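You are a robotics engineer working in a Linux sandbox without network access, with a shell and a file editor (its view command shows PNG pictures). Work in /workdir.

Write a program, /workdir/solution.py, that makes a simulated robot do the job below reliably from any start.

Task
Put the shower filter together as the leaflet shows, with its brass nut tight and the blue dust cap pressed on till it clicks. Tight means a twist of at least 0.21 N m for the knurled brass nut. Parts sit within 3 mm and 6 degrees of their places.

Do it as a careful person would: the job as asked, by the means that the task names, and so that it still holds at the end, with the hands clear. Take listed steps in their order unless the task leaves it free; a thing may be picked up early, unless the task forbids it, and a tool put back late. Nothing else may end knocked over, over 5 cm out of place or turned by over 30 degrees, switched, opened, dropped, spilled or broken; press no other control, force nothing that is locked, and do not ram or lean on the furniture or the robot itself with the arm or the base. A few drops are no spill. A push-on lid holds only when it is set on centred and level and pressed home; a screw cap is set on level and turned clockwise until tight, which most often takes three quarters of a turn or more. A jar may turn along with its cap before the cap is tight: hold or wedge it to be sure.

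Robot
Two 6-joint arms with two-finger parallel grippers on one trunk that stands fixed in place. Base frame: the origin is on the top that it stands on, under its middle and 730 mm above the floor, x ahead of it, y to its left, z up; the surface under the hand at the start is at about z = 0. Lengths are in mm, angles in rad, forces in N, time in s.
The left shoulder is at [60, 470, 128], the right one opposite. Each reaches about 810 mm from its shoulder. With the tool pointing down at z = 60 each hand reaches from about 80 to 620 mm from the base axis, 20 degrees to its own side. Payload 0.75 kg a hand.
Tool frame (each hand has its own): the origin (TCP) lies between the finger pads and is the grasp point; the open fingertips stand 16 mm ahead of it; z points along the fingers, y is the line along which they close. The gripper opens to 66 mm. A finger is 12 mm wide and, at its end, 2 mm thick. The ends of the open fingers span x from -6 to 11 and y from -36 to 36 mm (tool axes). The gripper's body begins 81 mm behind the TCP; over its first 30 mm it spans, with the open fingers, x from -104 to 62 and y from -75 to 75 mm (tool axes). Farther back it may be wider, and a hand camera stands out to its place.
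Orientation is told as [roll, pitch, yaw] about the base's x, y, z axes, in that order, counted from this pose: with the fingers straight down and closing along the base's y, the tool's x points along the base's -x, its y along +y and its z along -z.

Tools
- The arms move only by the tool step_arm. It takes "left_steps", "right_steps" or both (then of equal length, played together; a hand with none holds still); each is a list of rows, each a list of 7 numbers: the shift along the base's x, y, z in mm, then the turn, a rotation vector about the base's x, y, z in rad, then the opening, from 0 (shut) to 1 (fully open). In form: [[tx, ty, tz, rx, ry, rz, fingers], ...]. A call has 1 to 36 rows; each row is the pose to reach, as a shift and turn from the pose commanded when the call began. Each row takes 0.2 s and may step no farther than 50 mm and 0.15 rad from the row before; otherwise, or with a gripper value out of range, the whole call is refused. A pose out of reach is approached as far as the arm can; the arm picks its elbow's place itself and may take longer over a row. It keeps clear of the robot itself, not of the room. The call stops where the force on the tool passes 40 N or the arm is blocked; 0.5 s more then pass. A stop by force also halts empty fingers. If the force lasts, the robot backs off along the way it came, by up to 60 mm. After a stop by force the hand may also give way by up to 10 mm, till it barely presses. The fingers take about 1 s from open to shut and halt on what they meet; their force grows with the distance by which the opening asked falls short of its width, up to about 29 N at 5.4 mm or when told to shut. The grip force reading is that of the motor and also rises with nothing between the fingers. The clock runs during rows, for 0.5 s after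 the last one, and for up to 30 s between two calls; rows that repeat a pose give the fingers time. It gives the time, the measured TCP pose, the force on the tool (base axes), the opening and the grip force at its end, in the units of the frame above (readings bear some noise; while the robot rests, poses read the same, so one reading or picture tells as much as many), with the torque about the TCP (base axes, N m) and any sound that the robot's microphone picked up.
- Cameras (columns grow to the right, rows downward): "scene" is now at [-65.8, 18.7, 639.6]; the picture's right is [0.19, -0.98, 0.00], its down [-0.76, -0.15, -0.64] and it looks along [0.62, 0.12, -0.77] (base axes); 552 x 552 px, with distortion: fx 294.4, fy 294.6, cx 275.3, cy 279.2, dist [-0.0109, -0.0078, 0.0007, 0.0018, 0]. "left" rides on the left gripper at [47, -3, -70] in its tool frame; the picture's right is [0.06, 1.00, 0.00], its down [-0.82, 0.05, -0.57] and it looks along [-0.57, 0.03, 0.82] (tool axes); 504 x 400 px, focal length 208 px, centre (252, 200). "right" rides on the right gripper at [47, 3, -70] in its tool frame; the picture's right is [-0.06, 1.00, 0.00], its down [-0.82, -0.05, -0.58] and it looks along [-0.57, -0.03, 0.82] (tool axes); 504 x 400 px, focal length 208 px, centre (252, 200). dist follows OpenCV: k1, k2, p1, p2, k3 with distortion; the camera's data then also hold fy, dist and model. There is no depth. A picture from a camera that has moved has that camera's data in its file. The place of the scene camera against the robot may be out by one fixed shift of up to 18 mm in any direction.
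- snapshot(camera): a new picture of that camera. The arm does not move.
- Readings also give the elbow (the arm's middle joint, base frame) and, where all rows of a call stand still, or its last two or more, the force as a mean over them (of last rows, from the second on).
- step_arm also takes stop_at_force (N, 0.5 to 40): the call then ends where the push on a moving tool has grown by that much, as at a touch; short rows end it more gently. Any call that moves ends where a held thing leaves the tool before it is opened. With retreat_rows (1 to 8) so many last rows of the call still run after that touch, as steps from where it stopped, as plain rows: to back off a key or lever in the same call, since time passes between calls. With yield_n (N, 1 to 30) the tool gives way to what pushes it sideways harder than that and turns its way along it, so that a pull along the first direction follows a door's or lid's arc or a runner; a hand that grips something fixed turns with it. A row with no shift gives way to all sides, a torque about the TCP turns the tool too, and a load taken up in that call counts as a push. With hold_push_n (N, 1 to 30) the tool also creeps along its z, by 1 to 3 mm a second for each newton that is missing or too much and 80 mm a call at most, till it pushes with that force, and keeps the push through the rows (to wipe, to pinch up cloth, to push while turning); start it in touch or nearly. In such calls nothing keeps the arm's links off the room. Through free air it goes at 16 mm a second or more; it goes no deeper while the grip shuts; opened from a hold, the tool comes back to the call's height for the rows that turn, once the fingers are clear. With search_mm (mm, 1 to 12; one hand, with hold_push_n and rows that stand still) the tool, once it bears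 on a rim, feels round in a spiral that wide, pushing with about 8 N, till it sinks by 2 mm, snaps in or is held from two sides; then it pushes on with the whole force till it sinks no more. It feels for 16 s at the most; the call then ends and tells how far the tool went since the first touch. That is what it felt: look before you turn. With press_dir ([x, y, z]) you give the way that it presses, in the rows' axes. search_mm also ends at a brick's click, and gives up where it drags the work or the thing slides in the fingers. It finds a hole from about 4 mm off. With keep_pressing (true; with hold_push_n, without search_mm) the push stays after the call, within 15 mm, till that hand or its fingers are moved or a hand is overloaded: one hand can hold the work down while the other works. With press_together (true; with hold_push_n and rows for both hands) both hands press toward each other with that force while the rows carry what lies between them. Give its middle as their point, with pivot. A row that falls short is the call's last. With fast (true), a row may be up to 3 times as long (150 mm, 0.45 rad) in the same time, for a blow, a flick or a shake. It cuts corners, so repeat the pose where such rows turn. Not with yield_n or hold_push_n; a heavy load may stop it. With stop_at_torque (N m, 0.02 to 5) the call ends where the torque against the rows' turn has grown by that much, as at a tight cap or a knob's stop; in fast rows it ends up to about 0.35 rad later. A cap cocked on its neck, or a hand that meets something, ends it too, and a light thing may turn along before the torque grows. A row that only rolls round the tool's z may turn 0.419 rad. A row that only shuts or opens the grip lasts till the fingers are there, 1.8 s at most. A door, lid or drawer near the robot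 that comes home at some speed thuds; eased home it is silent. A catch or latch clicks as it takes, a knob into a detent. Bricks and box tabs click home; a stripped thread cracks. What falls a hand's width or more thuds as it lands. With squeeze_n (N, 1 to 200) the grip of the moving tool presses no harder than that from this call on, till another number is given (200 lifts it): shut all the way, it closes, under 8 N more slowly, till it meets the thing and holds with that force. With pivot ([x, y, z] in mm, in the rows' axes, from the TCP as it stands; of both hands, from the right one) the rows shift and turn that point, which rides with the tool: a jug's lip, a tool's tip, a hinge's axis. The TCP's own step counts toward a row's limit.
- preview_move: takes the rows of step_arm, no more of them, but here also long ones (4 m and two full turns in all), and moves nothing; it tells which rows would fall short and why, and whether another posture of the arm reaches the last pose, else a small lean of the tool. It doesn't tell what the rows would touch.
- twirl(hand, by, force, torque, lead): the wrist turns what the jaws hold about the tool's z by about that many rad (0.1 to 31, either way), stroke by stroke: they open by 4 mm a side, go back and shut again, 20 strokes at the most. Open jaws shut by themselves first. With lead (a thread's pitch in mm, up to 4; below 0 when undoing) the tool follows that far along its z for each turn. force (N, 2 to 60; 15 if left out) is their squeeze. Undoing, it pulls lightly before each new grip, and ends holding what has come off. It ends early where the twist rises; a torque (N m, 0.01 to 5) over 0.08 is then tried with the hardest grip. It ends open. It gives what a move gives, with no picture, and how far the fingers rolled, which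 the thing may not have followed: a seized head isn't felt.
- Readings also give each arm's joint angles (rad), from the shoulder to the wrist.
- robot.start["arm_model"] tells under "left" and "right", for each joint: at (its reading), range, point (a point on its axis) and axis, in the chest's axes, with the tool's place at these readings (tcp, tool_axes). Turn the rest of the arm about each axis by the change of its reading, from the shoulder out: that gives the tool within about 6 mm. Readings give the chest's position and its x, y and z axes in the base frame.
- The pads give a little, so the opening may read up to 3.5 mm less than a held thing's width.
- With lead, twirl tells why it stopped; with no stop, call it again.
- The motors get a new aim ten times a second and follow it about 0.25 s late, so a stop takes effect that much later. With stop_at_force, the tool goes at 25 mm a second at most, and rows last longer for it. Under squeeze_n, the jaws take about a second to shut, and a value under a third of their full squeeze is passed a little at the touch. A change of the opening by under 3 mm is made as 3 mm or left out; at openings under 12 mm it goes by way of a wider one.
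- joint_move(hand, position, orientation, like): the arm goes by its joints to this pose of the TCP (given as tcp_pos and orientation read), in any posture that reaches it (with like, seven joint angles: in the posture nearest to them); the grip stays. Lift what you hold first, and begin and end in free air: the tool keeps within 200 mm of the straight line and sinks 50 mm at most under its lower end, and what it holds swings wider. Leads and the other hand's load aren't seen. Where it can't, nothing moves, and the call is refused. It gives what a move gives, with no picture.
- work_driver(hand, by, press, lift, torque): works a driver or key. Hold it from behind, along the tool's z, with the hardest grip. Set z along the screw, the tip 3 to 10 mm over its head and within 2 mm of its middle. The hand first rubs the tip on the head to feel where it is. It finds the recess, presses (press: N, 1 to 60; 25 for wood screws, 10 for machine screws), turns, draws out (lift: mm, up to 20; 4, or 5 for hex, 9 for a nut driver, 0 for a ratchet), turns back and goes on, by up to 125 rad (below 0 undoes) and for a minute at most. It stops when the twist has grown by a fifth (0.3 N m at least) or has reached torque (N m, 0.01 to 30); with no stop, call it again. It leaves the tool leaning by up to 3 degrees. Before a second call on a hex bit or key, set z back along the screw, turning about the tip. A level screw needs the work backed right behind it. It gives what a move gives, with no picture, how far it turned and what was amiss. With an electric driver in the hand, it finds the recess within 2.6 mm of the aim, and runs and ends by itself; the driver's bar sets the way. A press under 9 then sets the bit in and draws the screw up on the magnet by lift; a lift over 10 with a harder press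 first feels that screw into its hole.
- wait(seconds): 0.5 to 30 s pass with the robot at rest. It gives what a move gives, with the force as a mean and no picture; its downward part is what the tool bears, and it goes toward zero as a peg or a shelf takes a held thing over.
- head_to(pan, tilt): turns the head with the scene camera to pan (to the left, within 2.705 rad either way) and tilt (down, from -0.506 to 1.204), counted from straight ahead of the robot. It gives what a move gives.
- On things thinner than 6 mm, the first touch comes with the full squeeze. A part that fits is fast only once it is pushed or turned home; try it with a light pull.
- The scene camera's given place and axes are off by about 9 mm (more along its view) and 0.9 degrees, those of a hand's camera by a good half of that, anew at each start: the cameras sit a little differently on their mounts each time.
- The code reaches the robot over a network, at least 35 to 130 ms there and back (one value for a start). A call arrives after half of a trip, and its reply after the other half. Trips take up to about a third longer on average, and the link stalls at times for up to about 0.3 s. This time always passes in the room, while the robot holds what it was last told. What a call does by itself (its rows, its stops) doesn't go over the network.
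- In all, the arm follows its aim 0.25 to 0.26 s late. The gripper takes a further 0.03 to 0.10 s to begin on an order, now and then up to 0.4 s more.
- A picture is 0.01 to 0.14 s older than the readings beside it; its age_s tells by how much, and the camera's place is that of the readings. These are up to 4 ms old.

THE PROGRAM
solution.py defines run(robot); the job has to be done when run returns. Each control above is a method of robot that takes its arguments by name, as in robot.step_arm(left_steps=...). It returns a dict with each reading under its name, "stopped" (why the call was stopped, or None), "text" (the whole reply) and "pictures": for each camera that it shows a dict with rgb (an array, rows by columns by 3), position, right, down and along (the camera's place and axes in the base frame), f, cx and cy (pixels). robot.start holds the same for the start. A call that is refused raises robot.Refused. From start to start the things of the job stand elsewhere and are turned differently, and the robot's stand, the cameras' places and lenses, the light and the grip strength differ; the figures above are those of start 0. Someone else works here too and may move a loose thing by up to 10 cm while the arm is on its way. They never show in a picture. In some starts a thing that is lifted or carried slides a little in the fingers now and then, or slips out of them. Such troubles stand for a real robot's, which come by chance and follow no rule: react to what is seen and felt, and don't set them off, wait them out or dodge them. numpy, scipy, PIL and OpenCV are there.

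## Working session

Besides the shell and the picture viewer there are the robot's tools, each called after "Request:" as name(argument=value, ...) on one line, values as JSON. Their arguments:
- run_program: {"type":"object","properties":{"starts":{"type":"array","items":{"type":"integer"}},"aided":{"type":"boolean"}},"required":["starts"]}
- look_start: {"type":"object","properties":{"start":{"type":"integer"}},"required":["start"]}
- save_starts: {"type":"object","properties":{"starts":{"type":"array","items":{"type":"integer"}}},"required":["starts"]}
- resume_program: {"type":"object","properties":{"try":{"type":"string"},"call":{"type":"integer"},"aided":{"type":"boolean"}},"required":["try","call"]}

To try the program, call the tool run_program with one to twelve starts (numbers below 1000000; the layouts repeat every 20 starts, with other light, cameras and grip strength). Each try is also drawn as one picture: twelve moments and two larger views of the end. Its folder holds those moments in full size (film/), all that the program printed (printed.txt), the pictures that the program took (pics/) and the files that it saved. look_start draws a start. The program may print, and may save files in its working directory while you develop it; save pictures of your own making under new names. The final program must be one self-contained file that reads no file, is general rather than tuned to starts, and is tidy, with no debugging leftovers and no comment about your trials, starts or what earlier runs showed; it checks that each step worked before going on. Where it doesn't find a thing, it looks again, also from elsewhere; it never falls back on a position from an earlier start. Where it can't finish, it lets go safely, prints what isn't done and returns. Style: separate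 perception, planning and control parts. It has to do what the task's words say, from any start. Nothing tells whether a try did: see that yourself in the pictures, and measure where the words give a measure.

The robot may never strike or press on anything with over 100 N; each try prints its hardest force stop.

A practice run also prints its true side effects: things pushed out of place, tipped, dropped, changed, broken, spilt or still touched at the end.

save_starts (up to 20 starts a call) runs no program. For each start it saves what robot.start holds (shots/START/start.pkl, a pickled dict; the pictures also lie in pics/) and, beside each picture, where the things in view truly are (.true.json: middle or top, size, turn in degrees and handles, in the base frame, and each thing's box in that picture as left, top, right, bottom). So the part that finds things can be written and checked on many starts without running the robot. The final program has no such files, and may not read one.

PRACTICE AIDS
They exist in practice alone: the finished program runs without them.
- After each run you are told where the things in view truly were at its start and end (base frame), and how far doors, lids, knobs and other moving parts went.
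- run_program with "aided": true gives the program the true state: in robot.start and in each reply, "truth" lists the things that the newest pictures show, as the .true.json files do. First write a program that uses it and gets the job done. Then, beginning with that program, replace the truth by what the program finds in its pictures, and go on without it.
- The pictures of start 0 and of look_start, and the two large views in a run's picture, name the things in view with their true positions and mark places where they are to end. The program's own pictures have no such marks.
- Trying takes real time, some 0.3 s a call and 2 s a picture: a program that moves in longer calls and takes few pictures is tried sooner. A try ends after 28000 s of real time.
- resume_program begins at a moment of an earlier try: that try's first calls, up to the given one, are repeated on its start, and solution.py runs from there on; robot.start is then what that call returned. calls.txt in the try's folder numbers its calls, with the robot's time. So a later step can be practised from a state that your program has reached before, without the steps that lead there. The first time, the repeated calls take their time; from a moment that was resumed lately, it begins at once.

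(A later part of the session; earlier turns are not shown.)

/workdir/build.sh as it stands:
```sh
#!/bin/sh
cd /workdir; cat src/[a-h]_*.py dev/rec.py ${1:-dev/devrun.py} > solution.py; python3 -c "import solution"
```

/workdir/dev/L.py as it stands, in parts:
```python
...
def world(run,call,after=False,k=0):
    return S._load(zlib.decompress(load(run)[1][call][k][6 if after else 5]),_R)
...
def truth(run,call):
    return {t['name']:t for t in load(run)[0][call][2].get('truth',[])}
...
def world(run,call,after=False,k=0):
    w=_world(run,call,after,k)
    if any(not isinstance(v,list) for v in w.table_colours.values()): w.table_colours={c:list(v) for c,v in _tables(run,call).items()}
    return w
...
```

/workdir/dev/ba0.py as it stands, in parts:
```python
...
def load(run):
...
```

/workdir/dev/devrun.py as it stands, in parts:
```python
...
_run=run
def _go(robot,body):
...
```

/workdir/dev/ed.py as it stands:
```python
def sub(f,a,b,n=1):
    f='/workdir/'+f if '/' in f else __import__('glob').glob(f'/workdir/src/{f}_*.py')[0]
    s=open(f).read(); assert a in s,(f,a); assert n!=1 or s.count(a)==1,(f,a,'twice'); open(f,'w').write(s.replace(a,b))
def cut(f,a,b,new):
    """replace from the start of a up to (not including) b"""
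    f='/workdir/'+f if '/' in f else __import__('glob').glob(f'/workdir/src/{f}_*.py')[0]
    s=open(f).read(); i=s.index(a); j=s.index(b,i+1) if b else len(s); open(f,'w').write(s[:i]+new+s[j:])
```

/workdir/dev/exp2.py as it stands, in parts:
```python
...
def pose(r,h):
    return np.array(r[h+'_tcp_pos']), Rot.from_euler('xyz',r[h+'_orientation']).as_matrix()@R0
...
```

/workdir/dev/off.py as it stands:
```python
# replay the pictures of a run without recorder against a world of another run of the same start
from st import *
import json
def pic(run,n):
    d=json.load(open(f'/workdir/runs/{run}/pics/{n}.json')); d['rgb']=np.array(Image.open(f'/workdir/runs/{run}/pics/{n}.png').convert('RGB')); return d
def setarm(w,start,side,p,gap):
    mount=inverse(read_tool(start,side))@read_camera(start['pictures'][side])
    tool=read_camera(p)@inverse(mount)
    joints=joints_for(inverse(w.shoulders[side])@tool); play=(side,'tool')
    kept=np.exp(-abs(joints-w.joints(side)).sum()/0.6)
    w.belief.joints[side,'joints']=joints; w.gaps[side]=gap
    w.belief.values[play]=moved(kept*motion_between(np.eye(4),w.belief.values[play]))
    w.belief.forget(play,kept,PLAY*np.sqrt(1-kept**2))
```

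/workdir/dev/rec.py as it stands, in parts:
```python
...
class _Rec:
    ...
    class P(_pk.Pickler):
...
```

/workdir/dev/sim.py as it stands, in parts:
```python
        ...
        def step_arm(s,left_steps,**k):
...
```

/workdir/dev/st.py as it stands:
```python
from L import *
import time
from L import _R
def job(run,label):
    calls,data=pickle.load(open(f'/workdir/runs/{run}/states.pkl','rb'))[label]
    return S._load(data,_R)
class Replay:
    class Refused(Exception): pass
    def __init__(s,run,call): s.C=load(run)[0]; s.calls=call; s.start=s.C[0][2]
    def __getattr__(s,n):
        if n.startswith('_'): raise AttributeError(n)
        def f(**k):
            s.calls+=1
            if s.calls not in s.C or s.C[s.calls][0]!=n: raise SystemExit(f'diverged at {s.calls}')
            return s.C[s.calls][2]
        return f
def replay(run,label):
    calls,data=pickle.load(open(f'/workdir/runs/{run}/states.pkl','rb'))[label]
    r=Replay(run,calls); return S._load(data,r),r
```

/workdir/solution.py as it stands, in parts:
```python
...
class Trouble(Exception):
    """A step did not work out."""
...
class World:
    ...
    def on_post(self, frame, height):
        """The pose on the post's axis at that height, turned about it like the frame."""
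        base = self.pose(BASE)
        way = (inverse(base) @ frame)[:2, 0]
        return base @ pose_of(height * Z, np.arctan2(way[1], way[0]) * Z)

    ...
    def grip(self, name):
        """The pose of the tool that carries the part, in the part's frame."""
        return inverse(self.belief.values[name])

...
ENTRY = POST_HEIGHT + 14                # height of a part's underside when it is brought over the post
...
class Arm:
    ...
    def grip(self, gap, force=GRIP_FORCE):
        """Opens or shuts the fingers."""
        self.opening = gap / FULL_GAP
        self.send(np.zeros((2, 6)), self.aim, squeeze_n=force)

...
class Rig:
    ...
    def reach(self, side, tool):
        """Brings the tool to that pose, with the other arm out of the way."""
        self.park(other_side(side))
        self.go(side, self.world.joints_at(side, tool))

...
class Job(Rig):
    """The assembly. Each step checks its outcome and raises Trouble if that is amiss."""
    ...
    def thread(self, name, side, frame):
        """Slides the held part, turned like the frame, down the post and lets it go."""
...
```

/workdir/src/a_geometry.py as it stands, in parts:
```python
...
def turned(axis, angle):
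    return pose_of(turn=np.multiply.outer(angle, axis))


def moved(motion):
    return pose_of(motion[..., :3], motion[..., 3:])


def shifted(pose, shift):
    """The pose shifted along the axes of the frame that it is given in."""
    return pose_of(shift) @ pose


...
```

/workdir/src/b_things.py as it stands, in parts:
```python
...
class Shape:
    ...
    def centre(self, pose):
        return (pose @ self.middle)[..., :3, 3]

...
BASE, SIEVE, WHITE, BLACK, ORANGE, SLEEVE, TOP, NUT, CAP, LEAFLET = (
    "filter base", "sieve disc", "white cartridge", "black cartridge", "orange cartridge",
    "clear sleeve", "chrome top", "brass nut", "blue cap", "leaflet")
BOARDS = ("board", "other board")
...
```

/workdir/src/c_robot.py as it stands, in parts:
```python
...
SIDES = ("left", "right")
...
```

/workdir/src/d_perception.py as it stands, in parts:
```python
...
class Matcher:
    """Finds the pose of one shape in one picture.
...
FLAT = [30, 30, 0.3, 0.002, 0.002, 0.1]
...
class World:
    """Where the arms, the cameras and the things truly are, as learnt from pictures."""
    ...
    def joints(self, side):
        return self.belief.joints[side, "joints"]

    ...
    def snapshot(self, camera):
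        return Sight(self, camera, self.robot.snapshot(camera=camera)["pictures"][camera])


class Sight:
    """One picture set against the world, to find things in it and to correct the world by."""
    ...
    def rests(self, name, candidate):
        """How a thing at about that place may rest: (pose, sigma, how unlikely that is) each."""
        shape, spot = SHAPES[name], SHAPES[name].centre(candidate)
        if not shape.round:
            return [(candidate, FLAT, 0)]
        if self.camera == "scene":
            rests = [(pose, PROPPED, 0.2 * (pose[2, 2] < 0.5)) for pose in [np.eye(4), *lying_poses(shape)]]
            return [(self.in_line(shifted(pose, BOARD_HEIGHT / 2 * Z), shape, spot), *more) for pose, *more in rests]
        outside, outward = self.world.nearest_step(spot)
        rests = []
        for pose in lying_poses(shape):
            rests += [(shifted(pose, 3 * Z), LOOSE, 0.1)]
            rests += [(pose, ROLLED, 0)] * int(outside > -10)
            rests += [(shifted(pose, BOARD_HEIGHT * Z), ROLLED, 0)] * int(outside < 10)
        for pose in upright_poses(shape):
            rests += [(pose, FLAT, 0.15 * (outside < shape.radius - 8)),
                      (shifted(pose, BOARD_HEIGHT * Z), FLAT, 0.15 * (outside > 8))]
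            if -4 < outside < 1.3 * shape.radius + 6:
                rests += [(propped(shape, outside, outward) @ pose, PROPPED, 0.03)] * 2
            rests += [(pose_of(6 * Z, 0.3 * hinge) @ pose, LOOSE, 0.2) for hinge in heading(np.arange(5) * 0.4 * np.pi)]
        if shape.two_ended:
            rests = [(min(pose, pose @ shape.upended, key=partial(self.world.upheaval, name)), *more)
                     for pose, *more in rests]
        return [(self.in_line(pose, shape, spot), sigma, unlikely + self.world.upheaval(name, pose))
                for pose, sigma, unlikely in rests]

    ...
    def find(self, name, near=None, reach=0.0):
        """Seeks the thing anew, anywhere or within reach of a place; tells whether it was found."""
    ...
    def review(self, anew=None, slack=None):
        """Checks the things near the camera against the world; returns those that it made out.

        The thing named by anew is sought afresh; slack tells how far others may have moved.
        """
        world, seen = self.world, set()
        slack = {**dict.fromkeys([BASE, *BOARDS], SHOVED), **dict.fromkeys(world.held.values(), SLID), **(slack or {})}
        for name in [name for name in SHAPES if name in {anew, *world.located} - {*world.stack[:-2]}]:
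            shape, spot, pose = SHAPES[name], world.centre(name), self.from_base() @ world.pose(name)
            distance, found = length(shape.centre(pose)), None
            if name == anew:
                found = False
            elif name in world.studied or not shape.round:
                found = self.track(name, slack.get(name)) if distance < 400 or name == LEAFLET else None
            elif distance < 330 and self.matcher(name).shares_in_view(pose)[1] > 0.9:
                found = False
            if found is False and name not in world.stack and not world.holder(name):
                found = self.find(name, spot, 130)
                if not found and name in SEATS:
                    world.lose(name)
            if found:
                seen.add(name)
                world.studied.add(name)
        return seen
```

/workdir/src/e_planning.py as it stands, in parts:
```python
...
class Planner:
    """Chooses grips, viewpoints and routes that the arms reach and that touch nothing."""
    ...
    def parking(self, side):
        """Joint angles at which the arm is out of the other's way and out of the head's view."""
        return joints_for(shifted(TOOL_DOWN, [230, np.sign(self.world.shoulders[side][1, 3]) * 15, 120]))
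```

View /tmp/s.png

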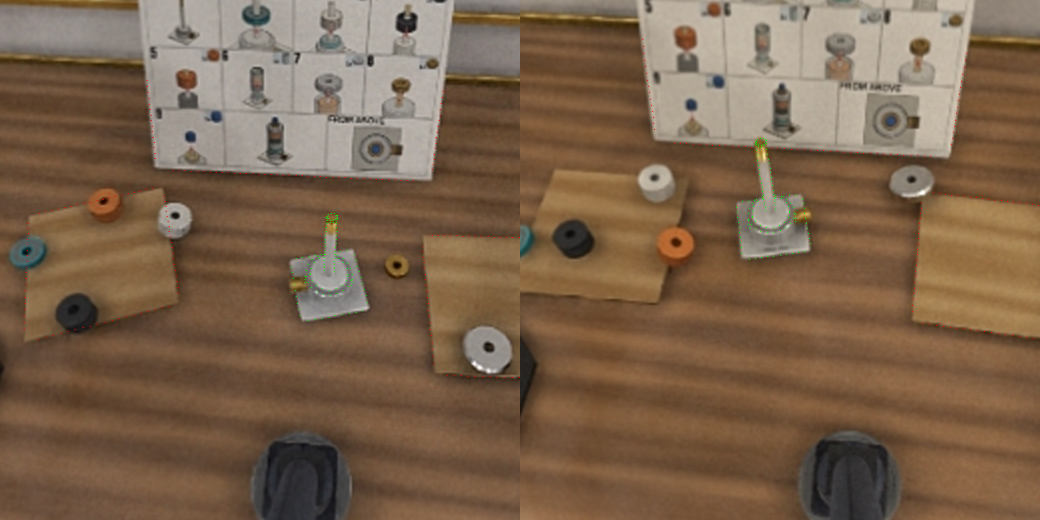

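```bash
cd /workdir && cat > dev/o6.py <<'E'
from off import *
import glob,time,os
from multiprocessing import Pool
def one(f):
    run=f.split('/')[3]; lay=int(run.split('start')[1])%20
    class R: start=pickle.load(open(f'/workdir/shots/{lay}/start.pkl','rb'))
    T=json.load(open(glob.glob(f'/workdir/shots/{lay}/pics/*scene.true.json')[0]))
    out=[]
    for rep in range(2):
        w=World(R); P=Planner(w)
        for side in SIDES: w.belief.joints[side,'joints']=P.parking(side)
        s=Sight(w,'scene',pic(run,os.path.basename(f)[:-4])); t=time.process_time(); log=[]
        best=Matcher.best
        def b(self,ms):
            m=best(self,ms); log.append(m); return m
        Matcher.best=b
        for n in (LEAFLET,BASE,*BOARDS):
            r=s.find(n); out.append(f'{n[:5]} {log[-1].worth:.2f}'+(f' {w.centre(n)[:2].round().astype(int)} {np.degrees(np.arctan2(w.pose(n)[1,1],w.pose(n)[0,1]))%90:.0f}' if r and rep==0 else '' if r else ' MISS'))
        Matcher.best=best
    return run[4:]+' '+' | '.join(out)+f' {time.process_time()-t:.1f}s'
fs=[sorted(glob.glob(d+'/pics/*_scene.png'))[1] for d in sorted(glob.glob('/workdir/runs/03[46]_*'))]
with Pool(4) as p: print('\n'.join(p.map(one,fs)))
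E
nproc; dev/py o6.py; cat > dev/e37.py <<'E'
from ed import *
sub('d','''            return [(candidate, FLAT, 0)]
''','''            turns = turned(Z, np.arange(-2, 4) * np.pi / 12)
            return [(pose, FLAT, 0) for pose in shifted(turns @ shifted(candidate, -spot), spot)]
''')
sub('d','''        world, seen = self.world, set()
        slack = {''','''        world, seen = self.world, set()
        for name in BOARDS:
            if anew and name not in world.located:
                self.find(name)
        slack = {''')
sub('d','''        The thing named by anew is sought afresh; slack tells how far others may have moved.
''','''        The thing named by anew is sought afresh, after any board that is still missing; slack
        tells how far others may have moved.
''')
E
dev/py e37.py; ./build.sh; echo; dev/py o6.py
```

```text
2
start2017 leafl 1.73 [555  39] 0 | filte 1.41 [354  67] 59 | board 1.28 [ 310 -239] 8 | other 1.21 [306 309] 90 | leafl 1.73 | filte 1.41 | board 1.28 | other 1.20 1.6s
start2018 leafl 1.73 [545  68] 1 | filte 1.25 [241  63] 35 | board 1.22 [ 305 -170] 74 | other 1.04 [295 376] 5 | leafl 1.73 | filte 1.23 | board 1.22 | other 1.06 1.6s
start2019 leafl 1.75 [455  -1] 90 | filte 1.25 [220  60] 74 | board 1.36 [234 268] 15 | other 1.29 [ 269 -221] 85 | leafl 1.75 | filte 1.25 | board 1.36 | other 1.29 1.6s
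start2020 leafl 1.72 [573  72] 83 | filte 1.40 [283 108] 48 | board 1.38 [ 347 -141] 8 | other 1.23 [342 399] 77 | leafl 1.72 | filte 1.40 | board 1.38 | other 1.23 1.8s
start2021 leafl 1.74 [564  59] 89 | filte 1.14 [329   6] 54 | board 1.22 [328 290] 84 | other 1.24 [ 333 -244] 90 | leafl 1.74 | filte 1.29 | board 1.24 | other 1.34 1.3s
start2022 leafl 1.79 [586  21] 89 | filte 1.15 [367  46] 10 | board 1.36 [ 326 -249] 3 | other 1.11 [324 329] 3 | leafl 1.79 | filte 1.04 | board 1.36 | other 1.11 1.2s
start2025 leafl 1.72 [515 129] 1 | filte 1.23 [305 145] 13 | board 1.55 [ 283 -138] 87 | other 1.11 [279 369] 1 | leafl 1.72 | filte 1.22 | board 1.55 | other 1.11 1.1s
start2028 leafl 1.76 [421  35] 2 | filte 1.28 [167 -11] 12 | board 1.38 [ 178 -224] 1 | other 1.16 [179 251] 3 | leafl 1.76 | filte 1.28 | board 1.38 | other 1.16 1.1s
start2029 leafl 1.76 [465  46] 2 | filte 1.29 [212 -21] 16 | board 1.49 [ 205 -249] 3 | other 0.85 [226 290] 22 | leafl 1.76 | filte 1.29 | board 1.49 | other 0.86 1.2s
start2031 leafl 1.72 [577   9] 7 | filte 1.25 [396  44] 53 | board 1.36 [ 351 -266] 87 | other 1.08 [323 311] 86 | leafl 1.72 | filte 1.25 | board 1.36 | other 1.08 1.1s
start2033 leafl 1.72 [551  99] 89 | filte 1.41 [222  88] 59 | board 1.15 [ 296 -199] 90 | other 1.12 [304 327] 89 | leafl 1.72 | filte 1.41 | board 1.15 | other 1.12 1.2s
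start2036 leafl 1.78 [485   1] 3 | filte 1.29 [246 -59] 22 | board 1.49 [ 252 -236] 87 | other 1.02 [253 253] 15 | leafl 1.78 | filte 1.29 | board 1.49 | other 1.01 1.1s
start1065 leafl 1.74 [535  92] 2 | filte 1.24 [323 116] 15 | board 1.59 [ 303 -168] 87 | other 0.60 MISS | leafl 1.74 | filte 1.23 | board 1.58 | other 0.68 MISS 1.3s
start69 leafl 1.80 [504  70] 1 | filte 1.27 [249   6] 15 | board 1.44 [ 240 -219] 2 | other 0.78 MISS | leafl 1.80 | filte 1.29 | board 1.44 | other 0.91 1.1s

start2017 leafl 1.73 [555  39] 0 | filte 1.41 [354  67] 59 | board 1.28 [ 309 -240] 7 | other 1.21 [308 306] 89 | leafl 1.73 | filte 1.41 | board 1.28 | other 1.21 2.0s
start2018 leafl 1.73 [545  68] 1 | filte 1.30 [242  63] 33 | board 1.22 [ 305 -170] 74 | other 1.06 [298 376] 5 | leafl 1.73 | filte 1.30 | board 1.22 | other 1.06 2.0s
start2019 leafl 1.75 [455  -1] 90 | filte 1.30 [220  61] 75 | board 1.37 [233 271] 16 | other 1.31 [ 272 -215] 86 | leafl 1.75 | filte 1.30 | board 1.37 | other 1.30 2.0s
start2020 leafl 1.72 [573  72] 83 | filte 1.40 [283 108] 48 | board 1.39 [ 347 -143] 8 | other 1.22 [344 397] 76 | leafl 1.72 | filte 1.40 | board 1.38 | other 1.23 1.8s
start2021 leafl 1.74 [564  59] 89 | filte 1.35 [334   5] 48 | board 1.31 [ 332 -246] 89 | other 1.24 [330 289] 84 | leafl 1.74 | filte 1.35 | board 1.31 | other 1.24 1.6s
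start2022 leafl 1.79 [586  21] 89 | filte 1.26 [369  44] 9 | board 1.39 [ 328 -250] 2 | other 1.16 [330 328] 3 | leafl 1.79 | filte 1.26 | board 1.39 | other 1.16 1.7s
start2025 leafl 1.72 [515 129] 1 | filte 1.27 [304 146] 14 | board 1.56 [ 283 -137] 88 | other 1.11 [277 370] 1 | leafl 1.72 | filte 1.27 | board 1.56 | other 1.12 1.6s
start2028 leafl 1.76 [421  35] 2 | filte 1.28 [167 -11] 12 | board 1.38 [ 178 -224] 1 | other 1.16 [178 249] 3 | leafl 1.76 | filte 1.28 | board 1.38 | other 1.16 1.5s
start2029 leafl 1.78 [465  44] 1 | filte 1.29 [211 -22] 15 | board 1.49 [ 204 -248] 2 | other 0.85 [226 292] 23 | leafl 1.78 | filte 1.29 | board 1.49 | other 0.89 1.6s
start2031 leafl 1.72 [577   9] 7 | filte 1.26 [396  44] 52 | board 1.36 [ 351 -266] 86 | other 1.09 [325 312] 85 | leafl 1.72 | filte 1.26 | board 1.35 | other 1.09 1.6s
start2033 leafl 1.72 [551  99] 89 | filte 1.41 [222  88] 59 | board 1.15 [ 296 -199] 90 | other 1.12 [304 327] 89 | leafl 1.72 | filte 1.41 | board 1.15 | other 1.12 1.7s
start2036 leafl 1.78 [485   1] 3 | filte 1.30 [246 -60] 21 | board 1.49 [ 252 -237] 87 | other 1.02 [255 253] 15 | leafl 1.78 | filte 1.30 | board 1.49 | other 1.02 1.6s
start1065 leafl 1.74 [535  92] 2 | filte 1.31 [325 115] 14 | board 1.59 [ 301 -168] 87 | other 1.15 [299 339] 1 | leafl 1.74 | filte 1.31 | board 1.59 | other 1.15 2.0s
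start69 leafl 1.80 [504  70] 1 | filte 1.27 [249   6] 15 | board 1.44 [ 240 -220] 2 | other 0.90 [269 316] 20 | leafl 1.80 | filte 1.27 | board 1.44 | other 0.90 1.8s
```

```bash
cd /workdir && cat > dev/regriprun.py <<'E'
def run(robot):
    robot=_Rec(robot); done=set(); thread=Job.thread
    def once(self,name,side,frame):
        if name in done: return thread(self,name,side,frame)
        done.add(name); self.reach(side, self.world.on_post(frame, ENTRY) @ self.world.grip(name))
        self.tries_left=0
        raise Trouble(f'xxx forced regrip {name}')
    once.__qualname__=thread.__qualname__
    Job.thread=once
    _go(robot,lambda:_run(robot))
E
cat src/[a-h]_*.py dev/rec.py dev/devrun.py dev/regriprun.py > solution.py; python3 -c "import solution"
```

```text
(no output)
```

Request:
run_program(starts=[2017,1065,2022,2028], aided=true)

```text
start 2017: the program ran to its end; ended at 2044 s after 1011 calls; force stops 0; side effects: none; picture: runs/037_start2017/film.png
truly, at the start (base frame, mm): filter base middle [376.0, 54.0, 83.0], turned 149.0 degrees; sieve disc middle [282.0, 370.0, 13.0], turned -154.0 degrees; white felt cartridge middle [439.0, 243.0, 16.0], turned 19.0 degrees; black carbon cartridge middle [263.0, 266.0, 20.0], turned -60.0 degrees; orange mineral cartridge middle [344.0, 218.0, 20.0], turned 2.0 degrees; clear filter sleeve middle [453.0, -344.0, 51.0], turned -173.0 degrees; chrome filter top middle [342.0, -161.0, 18.0], turned -158.0 degrees; knurled brass nut middle [260.0, -161.0, 12.0], turned 108.0 degrees; blue dust cap middle [308.0, -257.0, 16.0], turned -67.0 degrees; housing board middle [335.0, -251.0, 4.0], turned -82.0 degrees; cartridge board middle [324.0, 292.0, 4.0], turned -90.0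 degrees; shower filter leaflet middle [604.0, 28.0, 133.0], turned -89.0 degrees
truly, at the end (base frame, mm): filter base middle [385.0, 56.0, 83.0], turned 142.0 degrees; sieve disc middle [388.0, 55.0, 44.0], turned -168.0 degrees; white felt cartridge middle [388.0, 55.0, 61.0], turned -34.0 degrees; black carbon cartridge middle [387.0, 55.0, 85.0], turned -49.0 degrees; orange mineral cartridge middle [387.0, 54.0, 109.0], turned 67.0 degrees; clear filter sleeve middle [387.0, 54.0, 81.0], turned -138.0 degrees; chrome filter top middle [387.0, 54.0, 132.0], turned -121.0 degrees; knurled brass nut middle [387.0, 54.0, 148.0], turned 108.0 degrees; blue dust cap middle [387.0, 54.0, 165.0], turned 44.0 degrees; cartridge board middle [324.0, 292.0, 4.0], turned -90.0 degrees; housing board middle [335.0, -251.0, 4.0], turned -82.0 degrees
The nut is tight: it bore a twist of 0.36 N m.
The cap has clicked home.
33:forced regrip sieve disc 116:forced regrip white cartridge 170:black cartridge slipped out of the left hand 223:orange cartridge slipped out of the left hand 240:forced regrip orange cartridge 327:forced regrip clear sleeve 457:clear sleeve has slid in the fingers 494:clear sleeve doesn't show where it should be 592:forced regrip chrome top 619:chrome top slipped out of the left hand 636:" 691:forced regrip brass nut 945:forced regrip blue cap cpu 425

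start 1065: the program ran to its end; ended at 1515 s after 643 calls; force stops 0; side effects: none; picture: runs/037_start1065/film.png
truly, at the start (base frame, mm): filter base middle [315.0, 119.0, 83.0], turned -77.0 degrees; sieve disc middle [257.0, 444.0, 11.0], turned 124.0 degrees; white felt cartridge middle [359.0, 282.0, 20.0], turned 53.0 degrees; black carbon cartridge middle [263.0, 367.0, 20.0], turned -36.0 degrees; orange mineral cartridge middle [264.0, 237.0, 18.0], turned -43.0 degrees; clear filter sleeve middle [400.0, -275.0, 51.0], turned 77.0 degrees; chrome filter top middle [390.0, -57.0, 14.0], turned -156.0 degrees; knurled brass nut middle [278.0, -298.0, 6.0], turned -20.0 degrees; blue dust cap middle [118.0, -260.0, 8.0], turned -142.0 degrees; cartridge board middle [285.0, 340.0, 4.0], turned -90.0 degrees; housing board middle [284.0, -161.0, 4.0], turned -93.0 degrees; shower filter leaflet middle [545.0, 102.0, 133.0], turned -89.0 degrees
truly, at the end (base frame, mm): filter base middle [315.0, 119.0, 83.0], turned -77.0 degrees; sieve disc middle [314.0, 122.0, 44.0], turned 144.0 degrees; white felt cartridge middle [314.0, 122.0, 61.0], turned 76.0 degrees; black carbon cartridge middle [314.0, 123.0, 85.0], turned -75.0 degrees; orange mineral cartridge middle [314.0, 122.0, 109.0], turned -150.0 degrees; clear filter sleeve middle [314.0, 122.0, 81.0], turned -109.0 degrees; chrome filter top middle [313.0, 123.0, 132.0], turned -101.0 degrees; knurled brass nut middle [314.0, 122.0, 148.0], turned -95.0 degrees; blue dust cap middle [314.0, 122.0, 165.0], turned -95.0 degrees; cartridge board middle [285.0, 340.0, 4.0], turned -90.0 degrees; housing board middle [284.0, -161.0, 4.0], turned -93.0 degrees
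The nut is tight: it bore a twist of 0.41 N m.
The cap has clicked home.
32:forced regrip sieve disc 85:forced regrip white cartridge 134:forced regrip black cartridge 179:orange cartridge doesn't show where it was 194:forced regrip orange cartridge 247:forced regrip clear sleeve 308:forced regrip chrome top 375:forced regrip brass nut 572:forced regrip blue cap cpu 278

start 2022: the program ran to its end; ended at 1891 s after 909 calls; force stops 2, the hardest at 40 N; side effects: none; picture: runs/037_start2022/film.png
truly, at the start (base frame, mm): filter base middle [376.0, 46.0, 83.0], turned 99.0 degrees; sieve disc middle [384.0, 391.0, 13.0], turned -148.0 degrees; white felt cartridge middle [269.0, 247.0, 20.0], turned -36.0 degrees; black carbon cartridge middle [257.0, 342.0, 20.0], turned -155.0 degrees; orange mineral cartridge middle [407.0, 234.0, 20.0], turned 37.0 degrees; clear filter sleeve middle [391.0, -401.0, 27.0], turned -174.0 degrees; chrome filter top middle [249.0, -191.0, 18.0], turned 9.0 degrees; knurled brass nut middle [363.0, -107.0, 6.0], turned 163.0 degrees; blue dust cap middle [194.0, -271.0, 8.0], turned -7.0 degrees; housing board middle [334.0, -250.0, 4.0], turned -87.0 degrees; cartridge board middle [332.0, 323.0, 4.0], turned -87.0 degrees; shower filter leaflet middle [616.0, 24.0, 133.0], turned -91.0 degrees
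truly, at the end (base frame, mm): filter base middle [382.0, 50.0, 83.0], turned 101.0 degrees; sieve disc middle [383.0, 46.0, 44.0], turned 165.0 degrees; white felt cartridge middle [383.0, 47.0, 61.0], turned -38.0 degrees; black carbon cartridge middle [382.0, 47.0, 85.0], turned -169.0 degrees; orange mineral cartridge middle [382.0, 47.0, 109.0], turned 27.0 degrees; clear filter sleeve middle [382.0, 47.0, 81.0], turned -171.0 degrees; chrome filter top middle [383.0, 46.0, 132.0], turned 123.0 degrees; knurled brass nut middle [383.0, 47.0, 148.0], turned 23.0 degrees; blue dust cap middle [383.0, 47.0, 165.0], turned -89.0 degrees; cartridge board middle [332.0, 323.0, 4.0], turned -87.0 degrees; housing board middle [334.0, -250.0, 4.0], turned -87.0 degrees
The nut is tight: it bore a twist of 0.40 N m.
The cap has clicked home.
34:forced regrip sieve disc 97:white cartridge lies otherwise than it seemed 108:forced regrip white cartridge 251:forced regrip black cartridge 307:forced regrip orange cartridge 392:forced regrip clear sleeve 449:chrome top slipped out of the right hand 469:forced regrip chrome top 531:forced regrip brass nut 632:left arm was stopped (stopped in row 27 (left hand): the tor 818:forced regrip blue cap 881:left arm was stopped (stopped in row 6 (left hand): the forc 902:left arm was stopped (stopped in row 4 (left hand): the forc cpu 360

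start 2028: the program ran to its end; ended at 1656 s after 738 calls; force stops 0; side effects: none; picture: runs/037_start2028/film.png
truly, at the start (base frame, mm): filter base middle [179.0, -6.0, 83.0], turned 13.0 degrees; sieve disc middle [225.0, 271.0, 13.0], turned -177.0 degrees; white felt cartridge middle [188.0, 184.0, 20.0], turned -58.0 degrees; black carbon cartridge middle [195.0, 366.0, 17.0], turned 101.0 degrees; orange mineral cartridge middle [73.0, 185.0, 16.0], turned -63.0 degrees; clear filter sleeve middle [63.0, -112.0, 51.0], turned -61.0 degrees; chrome filter top middle [254.0, -230.0, 18.0], turned -111.0 degrees; knurled brass nut middle [225.0, -350.0, 6.0], turned -159.0 degrees; blue dust cap middle [63.0, -342.0, 8.0], turned 37.0 degrees; shower filter leaflet middle [454.0, 44.0, 133.0], turned -87.0 degrees; housing board middle [188.0, -218.0, 4.0], turned -88.0 degrees; cartridge board middle [182.0, 255.0, 4.0], turned -86.0 degrees
truly, at the end (base frame, mm): filter base middle [182.0, -7.0, 83.0], turned 11.0 degrees; sieve disc middle [179.0, -7.0, 44.0], turned -170.0 degrees; white felt cartridge middle [179.0, -7.0, 61.0], turned -89.0 degrees; black carbon cartridge middle [179.0, -8.0, 85.0], turned 64.0 degrees; orange mineral cartridge middle [179.0, -8.0, 109.0], turned 56.0 degrees; clear filter sleeve middle [179.0, -7.0, 81.0], turned -155.0 degrees; chrome filter top middle [179.0, -7.0, 132.0], turned -73.0 degrees; knurled brass nut middle [179.0, -7.0, 148.0], turned -140.0 degrees; blue dust cap middle [179.0, -7.0, 165.0], turned 28.0 degrees; cartridge board middle [182.0, 255.0, 4.0], turned -86.0 degrees; housing board middle [188.0, -218.0, 4.0], turned -88.0 degrees
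The nut is tight: it bore a twist of 0.41 N m.
The cap has clicked home.
34:forced regrip sieve disc 83:forced regrip white cartridge 169:black cartridge lies otherwise than it seemed 182:forced regrip black cartridge 228:forced regrip orange cartridge 284:forced regrip clear sleeve 353:forced regrip chrome top 432:forced regrip brass nut 580:left arm was stopped (stopped in row 24 (left hand): the tor 666:forced regrip blue cap cpu 305
```

```bash
cd /workdir; tail -24 runs/037_start2022/trace.txt | cut -c1-130; cat > dev/o7.py <<'E'
from st import *
for run,k0,k1 in (('037_start2022',872,884),('037_start2022',893,905),('035_start2022',519,529)):
    C,Sg=load(run); print(run)
    for k in range(k0,k1):
        n,kw,rep=C[k]
        if n!='step_arm': continue
        s='left' if 'left_steps' in kw else 'right'
        print(k,s[0],len(kw[s+'_steps']),kw.get('hold_push_n',''),np.round(kw.get('press_dir',[]),2),rep['time'],rep[s+'_tcp_pos'],rep[s+'_force'],rep[s+'_torque'],rep.get('heard',''),(rep['stopped'] or '')[:30])
C,Sg=load('037_start2022'); print(C[880][2]['text']); print(C[881][2]['text'][:900])
E
dev/py o7.py
```

```text
[863] > release_height blue cap right
[863]    release_height 0
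[866] > seated blue cap
[868]    seated blue cap True [-0.   0.   0.2]
[877]    press 12 [6.1, -8.3, 20.2] 
[878]    press 17 [2.2, -2.8, 24.2] 
[879]    press 22 [0.3, -1.0, 27.0] 
[880]    press 26 [3.0, -4.4, 34.5] 
[881] TROUBLE the left arm was stopped (stopped in row 6 (left hand): the force on the tool passed its limit at 40 N (the readings
[883] > press_cap
[883] > mount blue cap
[883] > seated blue cap
[886]    seated blue cap True [0.1 0.1 0.6]
[898]    press 12 [6.1, -7.9, 18.9] 
[899]    press 17 [3.5, -5.0, 24.6] 
[900]    press 22 [3.5, -5.8, 30.9] 
[901]    press 26 [1.2, -2.8, 34.4] 
[902] TROUBLE the left arm was stopped (stopped in row 4 (left hand): the force on the tool passed its limit at 40 N (the readings
[904] > press_cap
[904] > mount blue cap
[904] > seated blue cap
[907]    seated blue cap True [-0.  -0.  -0.9]
[907] > seated blue cap
[908]    seated blue cap True [-0.2 -0.1 -0.9]
037_start2022
872 l 21  [] 1812.8 [378.6, 55.2, 211.5] [-10.7, 12.1, -9.2] [-0.14, -0.18, 0.01]  
874 l 2  [] 1816.4 [379.7, 55.0, 211.7] [0.2, -0.4, 0.6] [-0.11, 0.02, -0.01]  
875 l 9  [] 1818.8 [381.8, 51.5, 194.0] [-2.7, 3.6, -3.2] [0.0, -0.07, -0.01]  
876 l 5  [] 1820.4 [381.6, 51.8, 191.2] [4.3, -5.4, 5.1] [0.22, 0.1, 0.05]  
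877 l 12 12 [ 0.07 -0.09 -0.99] 1823.4 [381.9, 51.3, 191.2] [6.1, -8.3, 20.2] [0.33, 0.19, 0.0]  
878 l 12 17 [ 0.07 -0.09 -0.99] 1826.4 [382.3, 50.1, 191.6] [2.2, -2.8, 24.2] [0.39, 0.2, 0.04]  
879 l 12 22 [ 0.07 -0.09 -0.99] 1829.5 [382.2, 48.9, 191.4] [0.3, -1.0, 27.0] [0.35, 0.21, 0.03]  
880 l 12 26 [ 0.07 -0.09 -0.99] 1832.5 [382.1, 47.3, 191.2] [3.0, -4.4, 34.5] [0.37, 0.34, 0.02]  
881 l 12 30 [ 0.07 -0.09 -0.99] 1834.2 [383.0, 46.6, 193.0] [0.0, 0.9, -0.2] [-0.1, 0.03, -0.05]  stopped in row 6 (left hand): 
882 l 2  [] 1835.4 [382.6, 46.9, 193.0] [-9.1, 10.9, -7.2] [-0.12, -0.19, 0.03]  
883 l 4  [] 1836.9 [382.4, 44.1, 208.3] [0.3, -0.3, -0.4] [0.13, 0.1, -0.05]  
037_start2022
893 l 4  [] 1856.3 [382.8, 51.8, 195.2] [-7.4, 9.0, -7.5] [-0.12, -0.21, -0.01]  
894 l 4  [] 1857.8 [382.9, 51.6, 196.3] [-8.5, 11.8, -7.1] [-0.15, -0.19, 0.01]  
895 l 4  [] 1859.2 [382.2, 50.3, 196.4] [-3.2, 4.6, -2.5] [-0.21, -0.09, 0.02]  
896 l 4  [] 1860.6 [382.3, 52.2, 192.9] [-5.0, 6.4, -3.8] [0.07, -0.01, 0.0]  
897 l 5  [] 1862.2 [382.0, 51.1, 191.4] [3.5, -5.3, 4.5] [0.19, 0.08, 0.04]  
898 l 12 12 [ 0.07 -0.09 -0.99] 1865.2 [382.7, 50.4, 191.4] [6.1, -7.9, 18.9] [0.37, 0.21, -0.05]  
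899 l 12 17 [ 0.07 -0.09 -0.99] 1868.4 [383.0, 48.4, 191.9] [3.5, -5.0, 24.6] [0.37, 0.22, 0.06]  
900 l 12 22 [ 0.07 -0.09 -0.99] 1871.4 [383.1, 47.3, 191.6] [3.5, -5.8, 30.9] [0.43, 0.22, -0.02]  
901 l 12 26 [ 0.07 -0.09 -0.99] 1874.4 [383.3, 46.5, 191.5] [1.2, -2.8, 34.4] [0.31, 0.23, 0.01]  
902 l 12 30 [ 0.07 -0.09 -0.99] 1875.8 [383.6, 46.0, 191.8] [-4.1, 6.4, -0.7] [-0.12, -0.05, -0.01] snap stopped in row 4 (left hand): 
903 l 2  [] 1877.0 [384.2, 44.9, 192.0] [5.5, -7.7, 4.8] [0.2, 0.1, 0.0]  
904 l 4  [] 1878.4 [384.4, 42.6, 202.0] [6.8, -9.0, 3.4] [0.13, 0.12, -0.01]  
035_start2022
519 l 8  [] 1091.4 [380.8, 46.3, 191.3] [12.0, -14.1, 10.7] [0.22, 0.22, 0.02]  
520 l 4  [] 1092.8 [379.9, 47.7, 195.6] [1.2, -1.4, 1.0] [0.14, 0.2, -0.05]  
521 l 4  [] 1094.2 [380.0, 48.0, 194.3] [-2.6, 2.3, -2.5] [-0.21, -0.12, -0.02]  
522 l 6  [] 1096.1 [379.8, 47.4, 191.4] [11.3, -12.9, 11.1] [0.27, 0.18, -0.02]  
523 l 12 12 [ 0.07 -0.09 -0.99] 1099.1 [379.9, 46.9, 191.4] [7.6, -8.2, 19.4] [0.34, 0.22, -0.02]  
524 l 12 17 [ 0.07 -0.09 -0.99] 1102.1 [379.9, 45.5, 191.6] [3.8, -5.9, 26.0] [0.39, 0.26, 0.03]  
525 l 12 22 [ 0.07 -0.09 -0.99] 1105.1 [379.4, 44.2, 191.3] [-0.6, 0.5, 27.4] [0.41, 0.22, 0.0]  
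526 l 12 26 [ 0.07 -0.09 -0.99] 1108.1 [379.5, 42.7, 191.4] [4.1, -7.0, 36.6] [0.45, 0.25, 0.01]  
527 l 12 30 [ 0.07 -0.09 -0.99] 1110.3 [381.2, 41.9, 191.8] [-2.7, 4.9, -2.9] [-0.21, -0.09, -0.01] snap stopped in row 9 (left hand): 
528 l 2  [] 1111.6 [381.2, 41.6, 191.8] [-4.2, 5.3, -2.3] [-0.17, -0.19, 0.03]  
time: 1832.5
left_tcp_pos: [382.1, 47.3, 191.2]
left_orientation: [-0.026, -0.213, -0.88]
left_force: [3.0, -4.4, 34.5]
left_mean force: [3.42, -6.22, 34.44]
left_torque: [0.37, 0.34, 0.02]
left_finger_gap: 0.0
left_grasp_force: 8.9
left_joint angles: [0.911, 0.473, 0.0, 1.035, 0.021, 1.421, 0.028]
left_elbow: [175.8, 320.0, 368.3]
right_tcp_pos: [293.2, -484.6, 246.8]
right_orientation: [0.002, 0.007, 0.002]
right_force: [1.3, 0.2, 0.0]
right_mean force: [0.25, -0.12, 0.41]
right_torque: [0.03, 0.05, 0.03]
right_finger_gap: 35.5
right_grasp_force: 0.0
right_joint angles: [-0.063, -0.408, 0.0, 1.915, 0.002, 1.642, -0.066]
right_elbow: [-3.9, -465.8, 427.2]
left joints allow a turn about the tool's z of: [2.967, -2.967]
chest position: [0.1, -0.2, 127.8]
chest axes: [[1.0, 0.0, 0.0004], [0.0, 1.0, 0.0], [-0.0004, 0.0, 1.0]]
head pan, tilt: [0.0, 0.951]
time: 1834.2
left_tcp_pos: [383.0, 46.6, 193.0]
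left_orientation: [-0.026, -0.227, -0.88]
left_force: [0.0, 0.9, -0.2]
left_mean force: [3.62, -5.98, 36.86]
left_torque: [-0.1, 0.03, -0.05]
left_finger_gap: 0.0
left_grasp_force: 0.1
left_joint angles: [0.911, 0.468, 0.0, 1.042, 0.019, 1.405, 0.028]
left_elbow: [175.0, 321.0, 369.0]
right_tcp_pos: [293.2, -484.7, 246.8]
right_orientation: [0.002, 0.007, 0.002]
right_force: [0.0, -0.1, 0.5]
right_mean force: [0.17, 0.08, 0.28]
right_torque: [-0.01, 0.1, -0.01]
right_finger_gap: 35.5
right_grasp_force: 0.0
right_joint angles: [-0.063, -0.408, 0.0, 1.915, 0.002, 1.642, -0.066]
right_elbow: [-3.9, -465.8, 427.2]
left joints allow a turn about the tool's z of: [2.967, -2.967]
chest position: [0.1, -0.2, 127.8]
chest axes: [[1.0, -0.0001, 0.0], [0.0001, 1.0, 0.0], [0.0, 0.0, 1.0]]
head pan, tilt: [0.0, 0.951]
stops so far: 1, the hardest at 40 
```

```bash
cd /workdir && cat > dev/o8.py <<'E'
from st import *
C,Sg=load('037_start2022')
for k in range(860,909):
    T=truth('037_start2022',k)
    if C[k][0]=='snapshot': print(k,[(n[:6],T[n]['centre'],T[n].get('tilt')) for n in ('filter base','blue dust cap') if n in T])
E
dev/py o8.py; cat > solution.py <<'E'
import numpy as np
def run(robot):
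    d=np.array([0.07,-0.09,-0.99])
    for i in range(30):
        r=robot.step_arm(left_steps=[[*(2*d),0,0,0,0]]*3)
        print(2*i+2,r['left_tcp_pos'],r['left_force'],r.get('heard',''),(r['stopped'] or '')[:20])
        if r['stopped'] or r.get('heard'): break
E
```

```text
860 [('filter', [380.0, 51.0, 83.0], 0), ('blue d', [380.0, 47.0, 178.0], 1)]
862 [('filter', [380.0, 51.0, 83.0], 0), ('blue d', [381.0, 47.0, 166.0], 1)]
863 [('filter', [380.0, 51.0, 83.0], 0), ('blue d', [381.0, 47.0, 166.0], 1)]
868 [('filter', [380.0, 51.0, 83.0], 0), ('blue d', [381.0, 48.0, 166.0], 0)]
873 [('filter', [380.0, 51.0, 83.0], 0), ('blue d', [381.0, 48.0, 166.0], 0)]
886 [('filter', [381.0, 50.0, 83.0], 0), ('blue d', [382.0, 47.0, 166.0], 0)]
889 [('filter', [381.0, 50.0, 83.0], 0), ('blue d', [382.0, 47.0, 166.0], 0)]
907 [('filter', [382.0, 50.0, 83.0], 0), ('blue d', [383.0, 47.0, 165.0], 0)]
908 [('filter', [382.0, 50.0, 83.0], 0), ('blue d', [383.0, 47.0, 165.0], 0)]
```

Request:
resume_program(try="037_start2022", call=876, aided=true)

```text
start 2022: the program ran to its end; ended at 1848 s after 23 calls; force stops 1, the hardest at 40 N; side effects: none; picture: runs/038_start2022/film.png
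truly, at the start (base frame, mm): filter base middle [376.0, 46.0, 83.0], turned 99.0 degrees; sieve disc middle [384.0, 391.0, 13.0], turned -148.0 degrees; white felt cartridge middle [269.0, 247.0, 20.0], turned -36.0 degrees; black carbon cartridge middle [257.0, 342.0, 20.0], turned -155.0 degrees; orange mineral cartridge middle [407.0, 234.0, 20.0], turned 37.0 degrees; clear filter sleeve middle [391.0, -401.0, 27.0], turned -174.0 degrees; chrome filter top middle [249.0, -191.0, 18.0], turned 9.0 degrees; knurled brass nut middle [363.0, -107.0, 6.0], turned 163.0 degrees; blue dust cap middle [194.0, -271.0, 8.0], turned -7.0 degrees; housing board middle [334.0, -250.0, 4.0], turned -87.0 degrees; cartridge board middle [332.0, 323.0, 4.0], turned -87.0 degrees; shower filter leaflet middle [616.0, 24.0, 133.0], turned -91.0 degrees
truly, at the end (base frame, mm): filter base middle [381.0, 50.0, 83.0], turned 101.0 degrees; sieve disc middle [382.0, 46.0, 44.0], turned 165.0 degrees; white felt cartridge middle [382.0, 47.0, 61.0], turned -37.0 degrees; black carbon cartridge middle [382.0, 48.0, 85.0], turned -169.0 degrees; orange mineral cartridge middle [382.0, 48.0, 109.0], turned 27.0 degrees; clear filter sleeve middle [382.0, 47.0, 81.0], turned -171.0 degrees; chrome filter top middle [382.0, 46.0, 132.0], turned 123.0 degrees; knurled brass nut middle [382.0, 47.0, 148.0], turned 23.0 degrees; blue dust cap middle [382.0, 47.0, 166.0], turned -88.0 degrees; shower filter leaflet middle [616.0, 24.0, 133.0], turned -91.0 degrees; housing board middle [334.0, -250.0, 4.0], turned -87.0 degrees; cartridge board middle [332.0, 323.0, 4.0], turned -87.0 degrees
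2 [382.0, 51.5, 191.2] [9.3, -10.6, 10.5]  
4 [382.0, 51.2, 191.3] [9.4, -10.8, 13.2]  
6 [381.9, 51.7, 191.1] [8.5, -11.5, 15.0]  
8 [381.9, 51.7, 191.1] [7.5, -10.8, 15.1]  
10 [382.0, 51.7, 191.1] [6.8, -10.6, 16.1]  
12 [382.0, 51.5, 191.2] [0.6, -0.5, 10.2]  
14 [381.9, 51.7, 191.1] [0.1, 0.2, 11.4]  
16 [382.0, 51.5, 191.1] [3.4, -4.4, 16.6]  
18 [382.3, 50.8, 191.3] [6.1, -7.1, 18.5]  
20 [382.2, 50.8, 191.3] [5.1, -6.5, 20.9]  
22 [382.1, 51.0, 191.2] [5.4, -6.9, 21.8]  
24 [382.3, 50.7, 191.3] [1.3, -1.5, 21.6]  
26 [382.4, 49.8, 191.5] [4.8, -5.3, 23.2]  
28 [382.4, 49.6, 191.5] [3.7, -4.7, 25.3]  
30 [382.5, 49.5, 191.6] [4.5, -5.1, 26.0]  
32 [382.5, 49.3, 191.5] [4.3, -5.6, 28.4]  
34 [382.5, 49.0, 191.5] [3.8, -6.8, 29.5]  
36 [382.6, 47.8, 191.1] [4.1, -5.3, 31.0]  
38 [382.6, 47.6, 191.1] [2.3, -3.4, 32.9]  
40 [382.6, 47.3, 191.4] [4.9, -5.8, 34.4]  
42 [382.7, 46.8, 191.5] [4.8, -7.3, 36.3]  
44 [382.8, 46.4, 191.1] [4.5, -5.6, 37.4]  
46 [383.4, 46.5, 192.8] [-1.8, 3.5, -2.6]  stopped in row 3 (le
```

```bash
cd /workdir && cat > solution.py <<'E'
import numpy as np
def run(robot):
    d=np.array([0.07,-0.09,-0.99])
    robot.snapshot(camera='left')
    r=robot.step_arm(left_steps=[[*(4*k*d),0,0,0,0] for k in range(1,11)]+[[*(40*d),0,0,0,0]]*3)
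    print(r['left_tcp_pos'],r['left_orientation'],r['left_force'],r.get('heard',''),(r['stopped'] or '')[:20])
    robot.snapshot(camera='left')
    r=robot.step_arm(left_steps=[[*(10*k*d),0,0,0,0] for k in range(1,4)]+[[*(30*d),0,0,0,0]]*2)
    print(r['left_tcp_pos'],r['left_force'],r.get('heard',''),(r['stopped'] or '')[:200])
    robot.snapshot(camera='left')
E
```

```text
(no output)
```

Request:
resume_program(try="037_start2022", call=876, aided=true)

```text
start 2022: the program ran to its end; ended at 1825 s after 5 calls; force stops 1, the hardest at 40 N; side effects: none; picture: runs/039_start2022/film.png
truly, at the start (base frame, mm): filter base middle [376.0, 46.0, 83.0], turned 99.0 degrees; sieve disc middle [384.0, 391.0, 13.0], turned -148.0 degrees; white felt cartridge middle [269.0, 247.0, 20.0], turned -36.0 degrees; black carbon cartridge middle [257.0, 342.0, 20.0], turned -155.0 degrees; orange mineral cartridge middle [407.0, 234.0, 20.0], turned 37.0 degrees; clear filter sleeve middle [391.0, -401.0, 27.0], turned -174.0 degrees; chrome filter top middle [249.0, -191.0, 18.0], turned 9.0 degrees; knurled brass nut middle [363.0, -107.0, 6.0], turned 163.0 degrees; blue dust cap middle [194.0, -271.0, 8.0], turned -7.0 degrees; housing board middle [334.0, -250.0, 4.0], turned -87.0 degrees; cartridge board middle [332.0, 323.0, 4.0], turned -87.0 degrees; shower filter leaflet middle [616.0, 24.0, 133.0], turned -91.0 degrees
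truly, at the end (base frame, mm): filter base middle [380.0, 51.0, 83.0], turned 102.0 degrees; sieve disc middle [381.0, 47.0, 44.0], turned 166.0 degrees; white felt cartridge middle [381.0, 47.0, 61.0], turned -37.0 degrees; black carbon cartridge middle [381.0, 47.0, 85.0], turned -169.0 degrees; orange mineral cartridge middle [381.0, 48.0, 109.0], turned 27.0 degrees; clear filter sleeve middle [381.0, 47.0, 81.0], turned -171.0 degrees; chrome filter top middle [381.0, 47.0, 132.0], turned 123.0 degrees; knurled brass nut middle [381.0, 48.0, 148.0], turned 24.0 degrees; blue dust cap middle [381.0, 48.0, 165.0], turned -91.0 degrees; shower filter leaflet middle [616.0, 24.0, 133.0], turned -91.0 degrees; housing board middle [334.0, -250.0, 4.0], turned -87.0 degrees; cartridge board middle [332.0, 323.0, 4.0], turned -87.0 degrees
[382.2, 48.0, 191.1] [-0.028, -0.209, -0.878] [3.2, -6.1, 33.6] snap 
[382.0, 46.6, 191.9] [-5.4, 5.1, -2.8]  stopped in row 3 (left hand): the force on the tool passed its limit at 40 N (the readings are from after the stop); the commanded pose is now the measured one
```

```bash
cd /workdir && ls runs/039_start2022/pics/*.png | tail -4; python3 - <<'E'
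import cv2,glob,numpy as np
fs=sorted(glob.glob('/workdir/runs/039_start2022/pics/*left.png'))[-3:]
ims=[cv2.resize(cv2.imread(f)[110:250,182:322][::-1,::-1],None,fx=3,fy=3,interpolation=cv2.INTER_CUBIC) for f in fs]
cv2.imwrite('/tmp/m.png',np.hstack(ims))
E
```

```text
runs/039_start2022/pics/943_left.png
runs/039_start2022/pics/945_left.png
runs/039_start2022/pics/947_left.png
```

View /tmp/m.png

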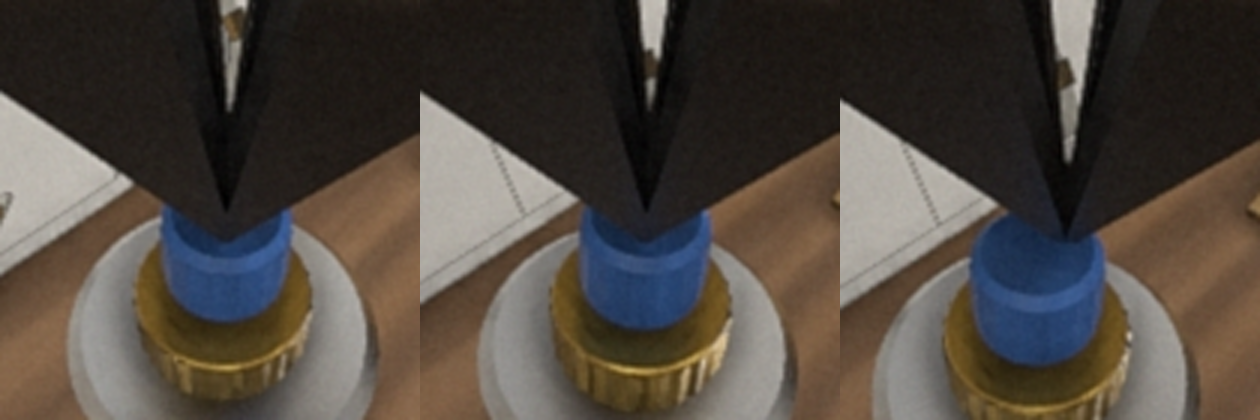

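```bash
cd /workdir && cat > solution.py <<'E'
import numpy as np
def run(robot):
    d=np.array([0.07,-0.09,-0.99]); p0=np.array(robot.start['left_tcp_pos']); p=p0
    for i in range(30):
        e=(p0-p)*[1,1,0]
        r=robot.step_arm(left_steps=[[*(2*d+1.0*e),0,0,0,0]]*3); p=np.array(r['left_tcp_pos'])
        if i>8: print(2*i+2,r['left_tcp_pos'],r['left_force'],r.get('heard',''),(r['stopped'] or '')[:20])
        if r['stopped'] or r.get('heard'): break
E
```

```text
(no output)
```

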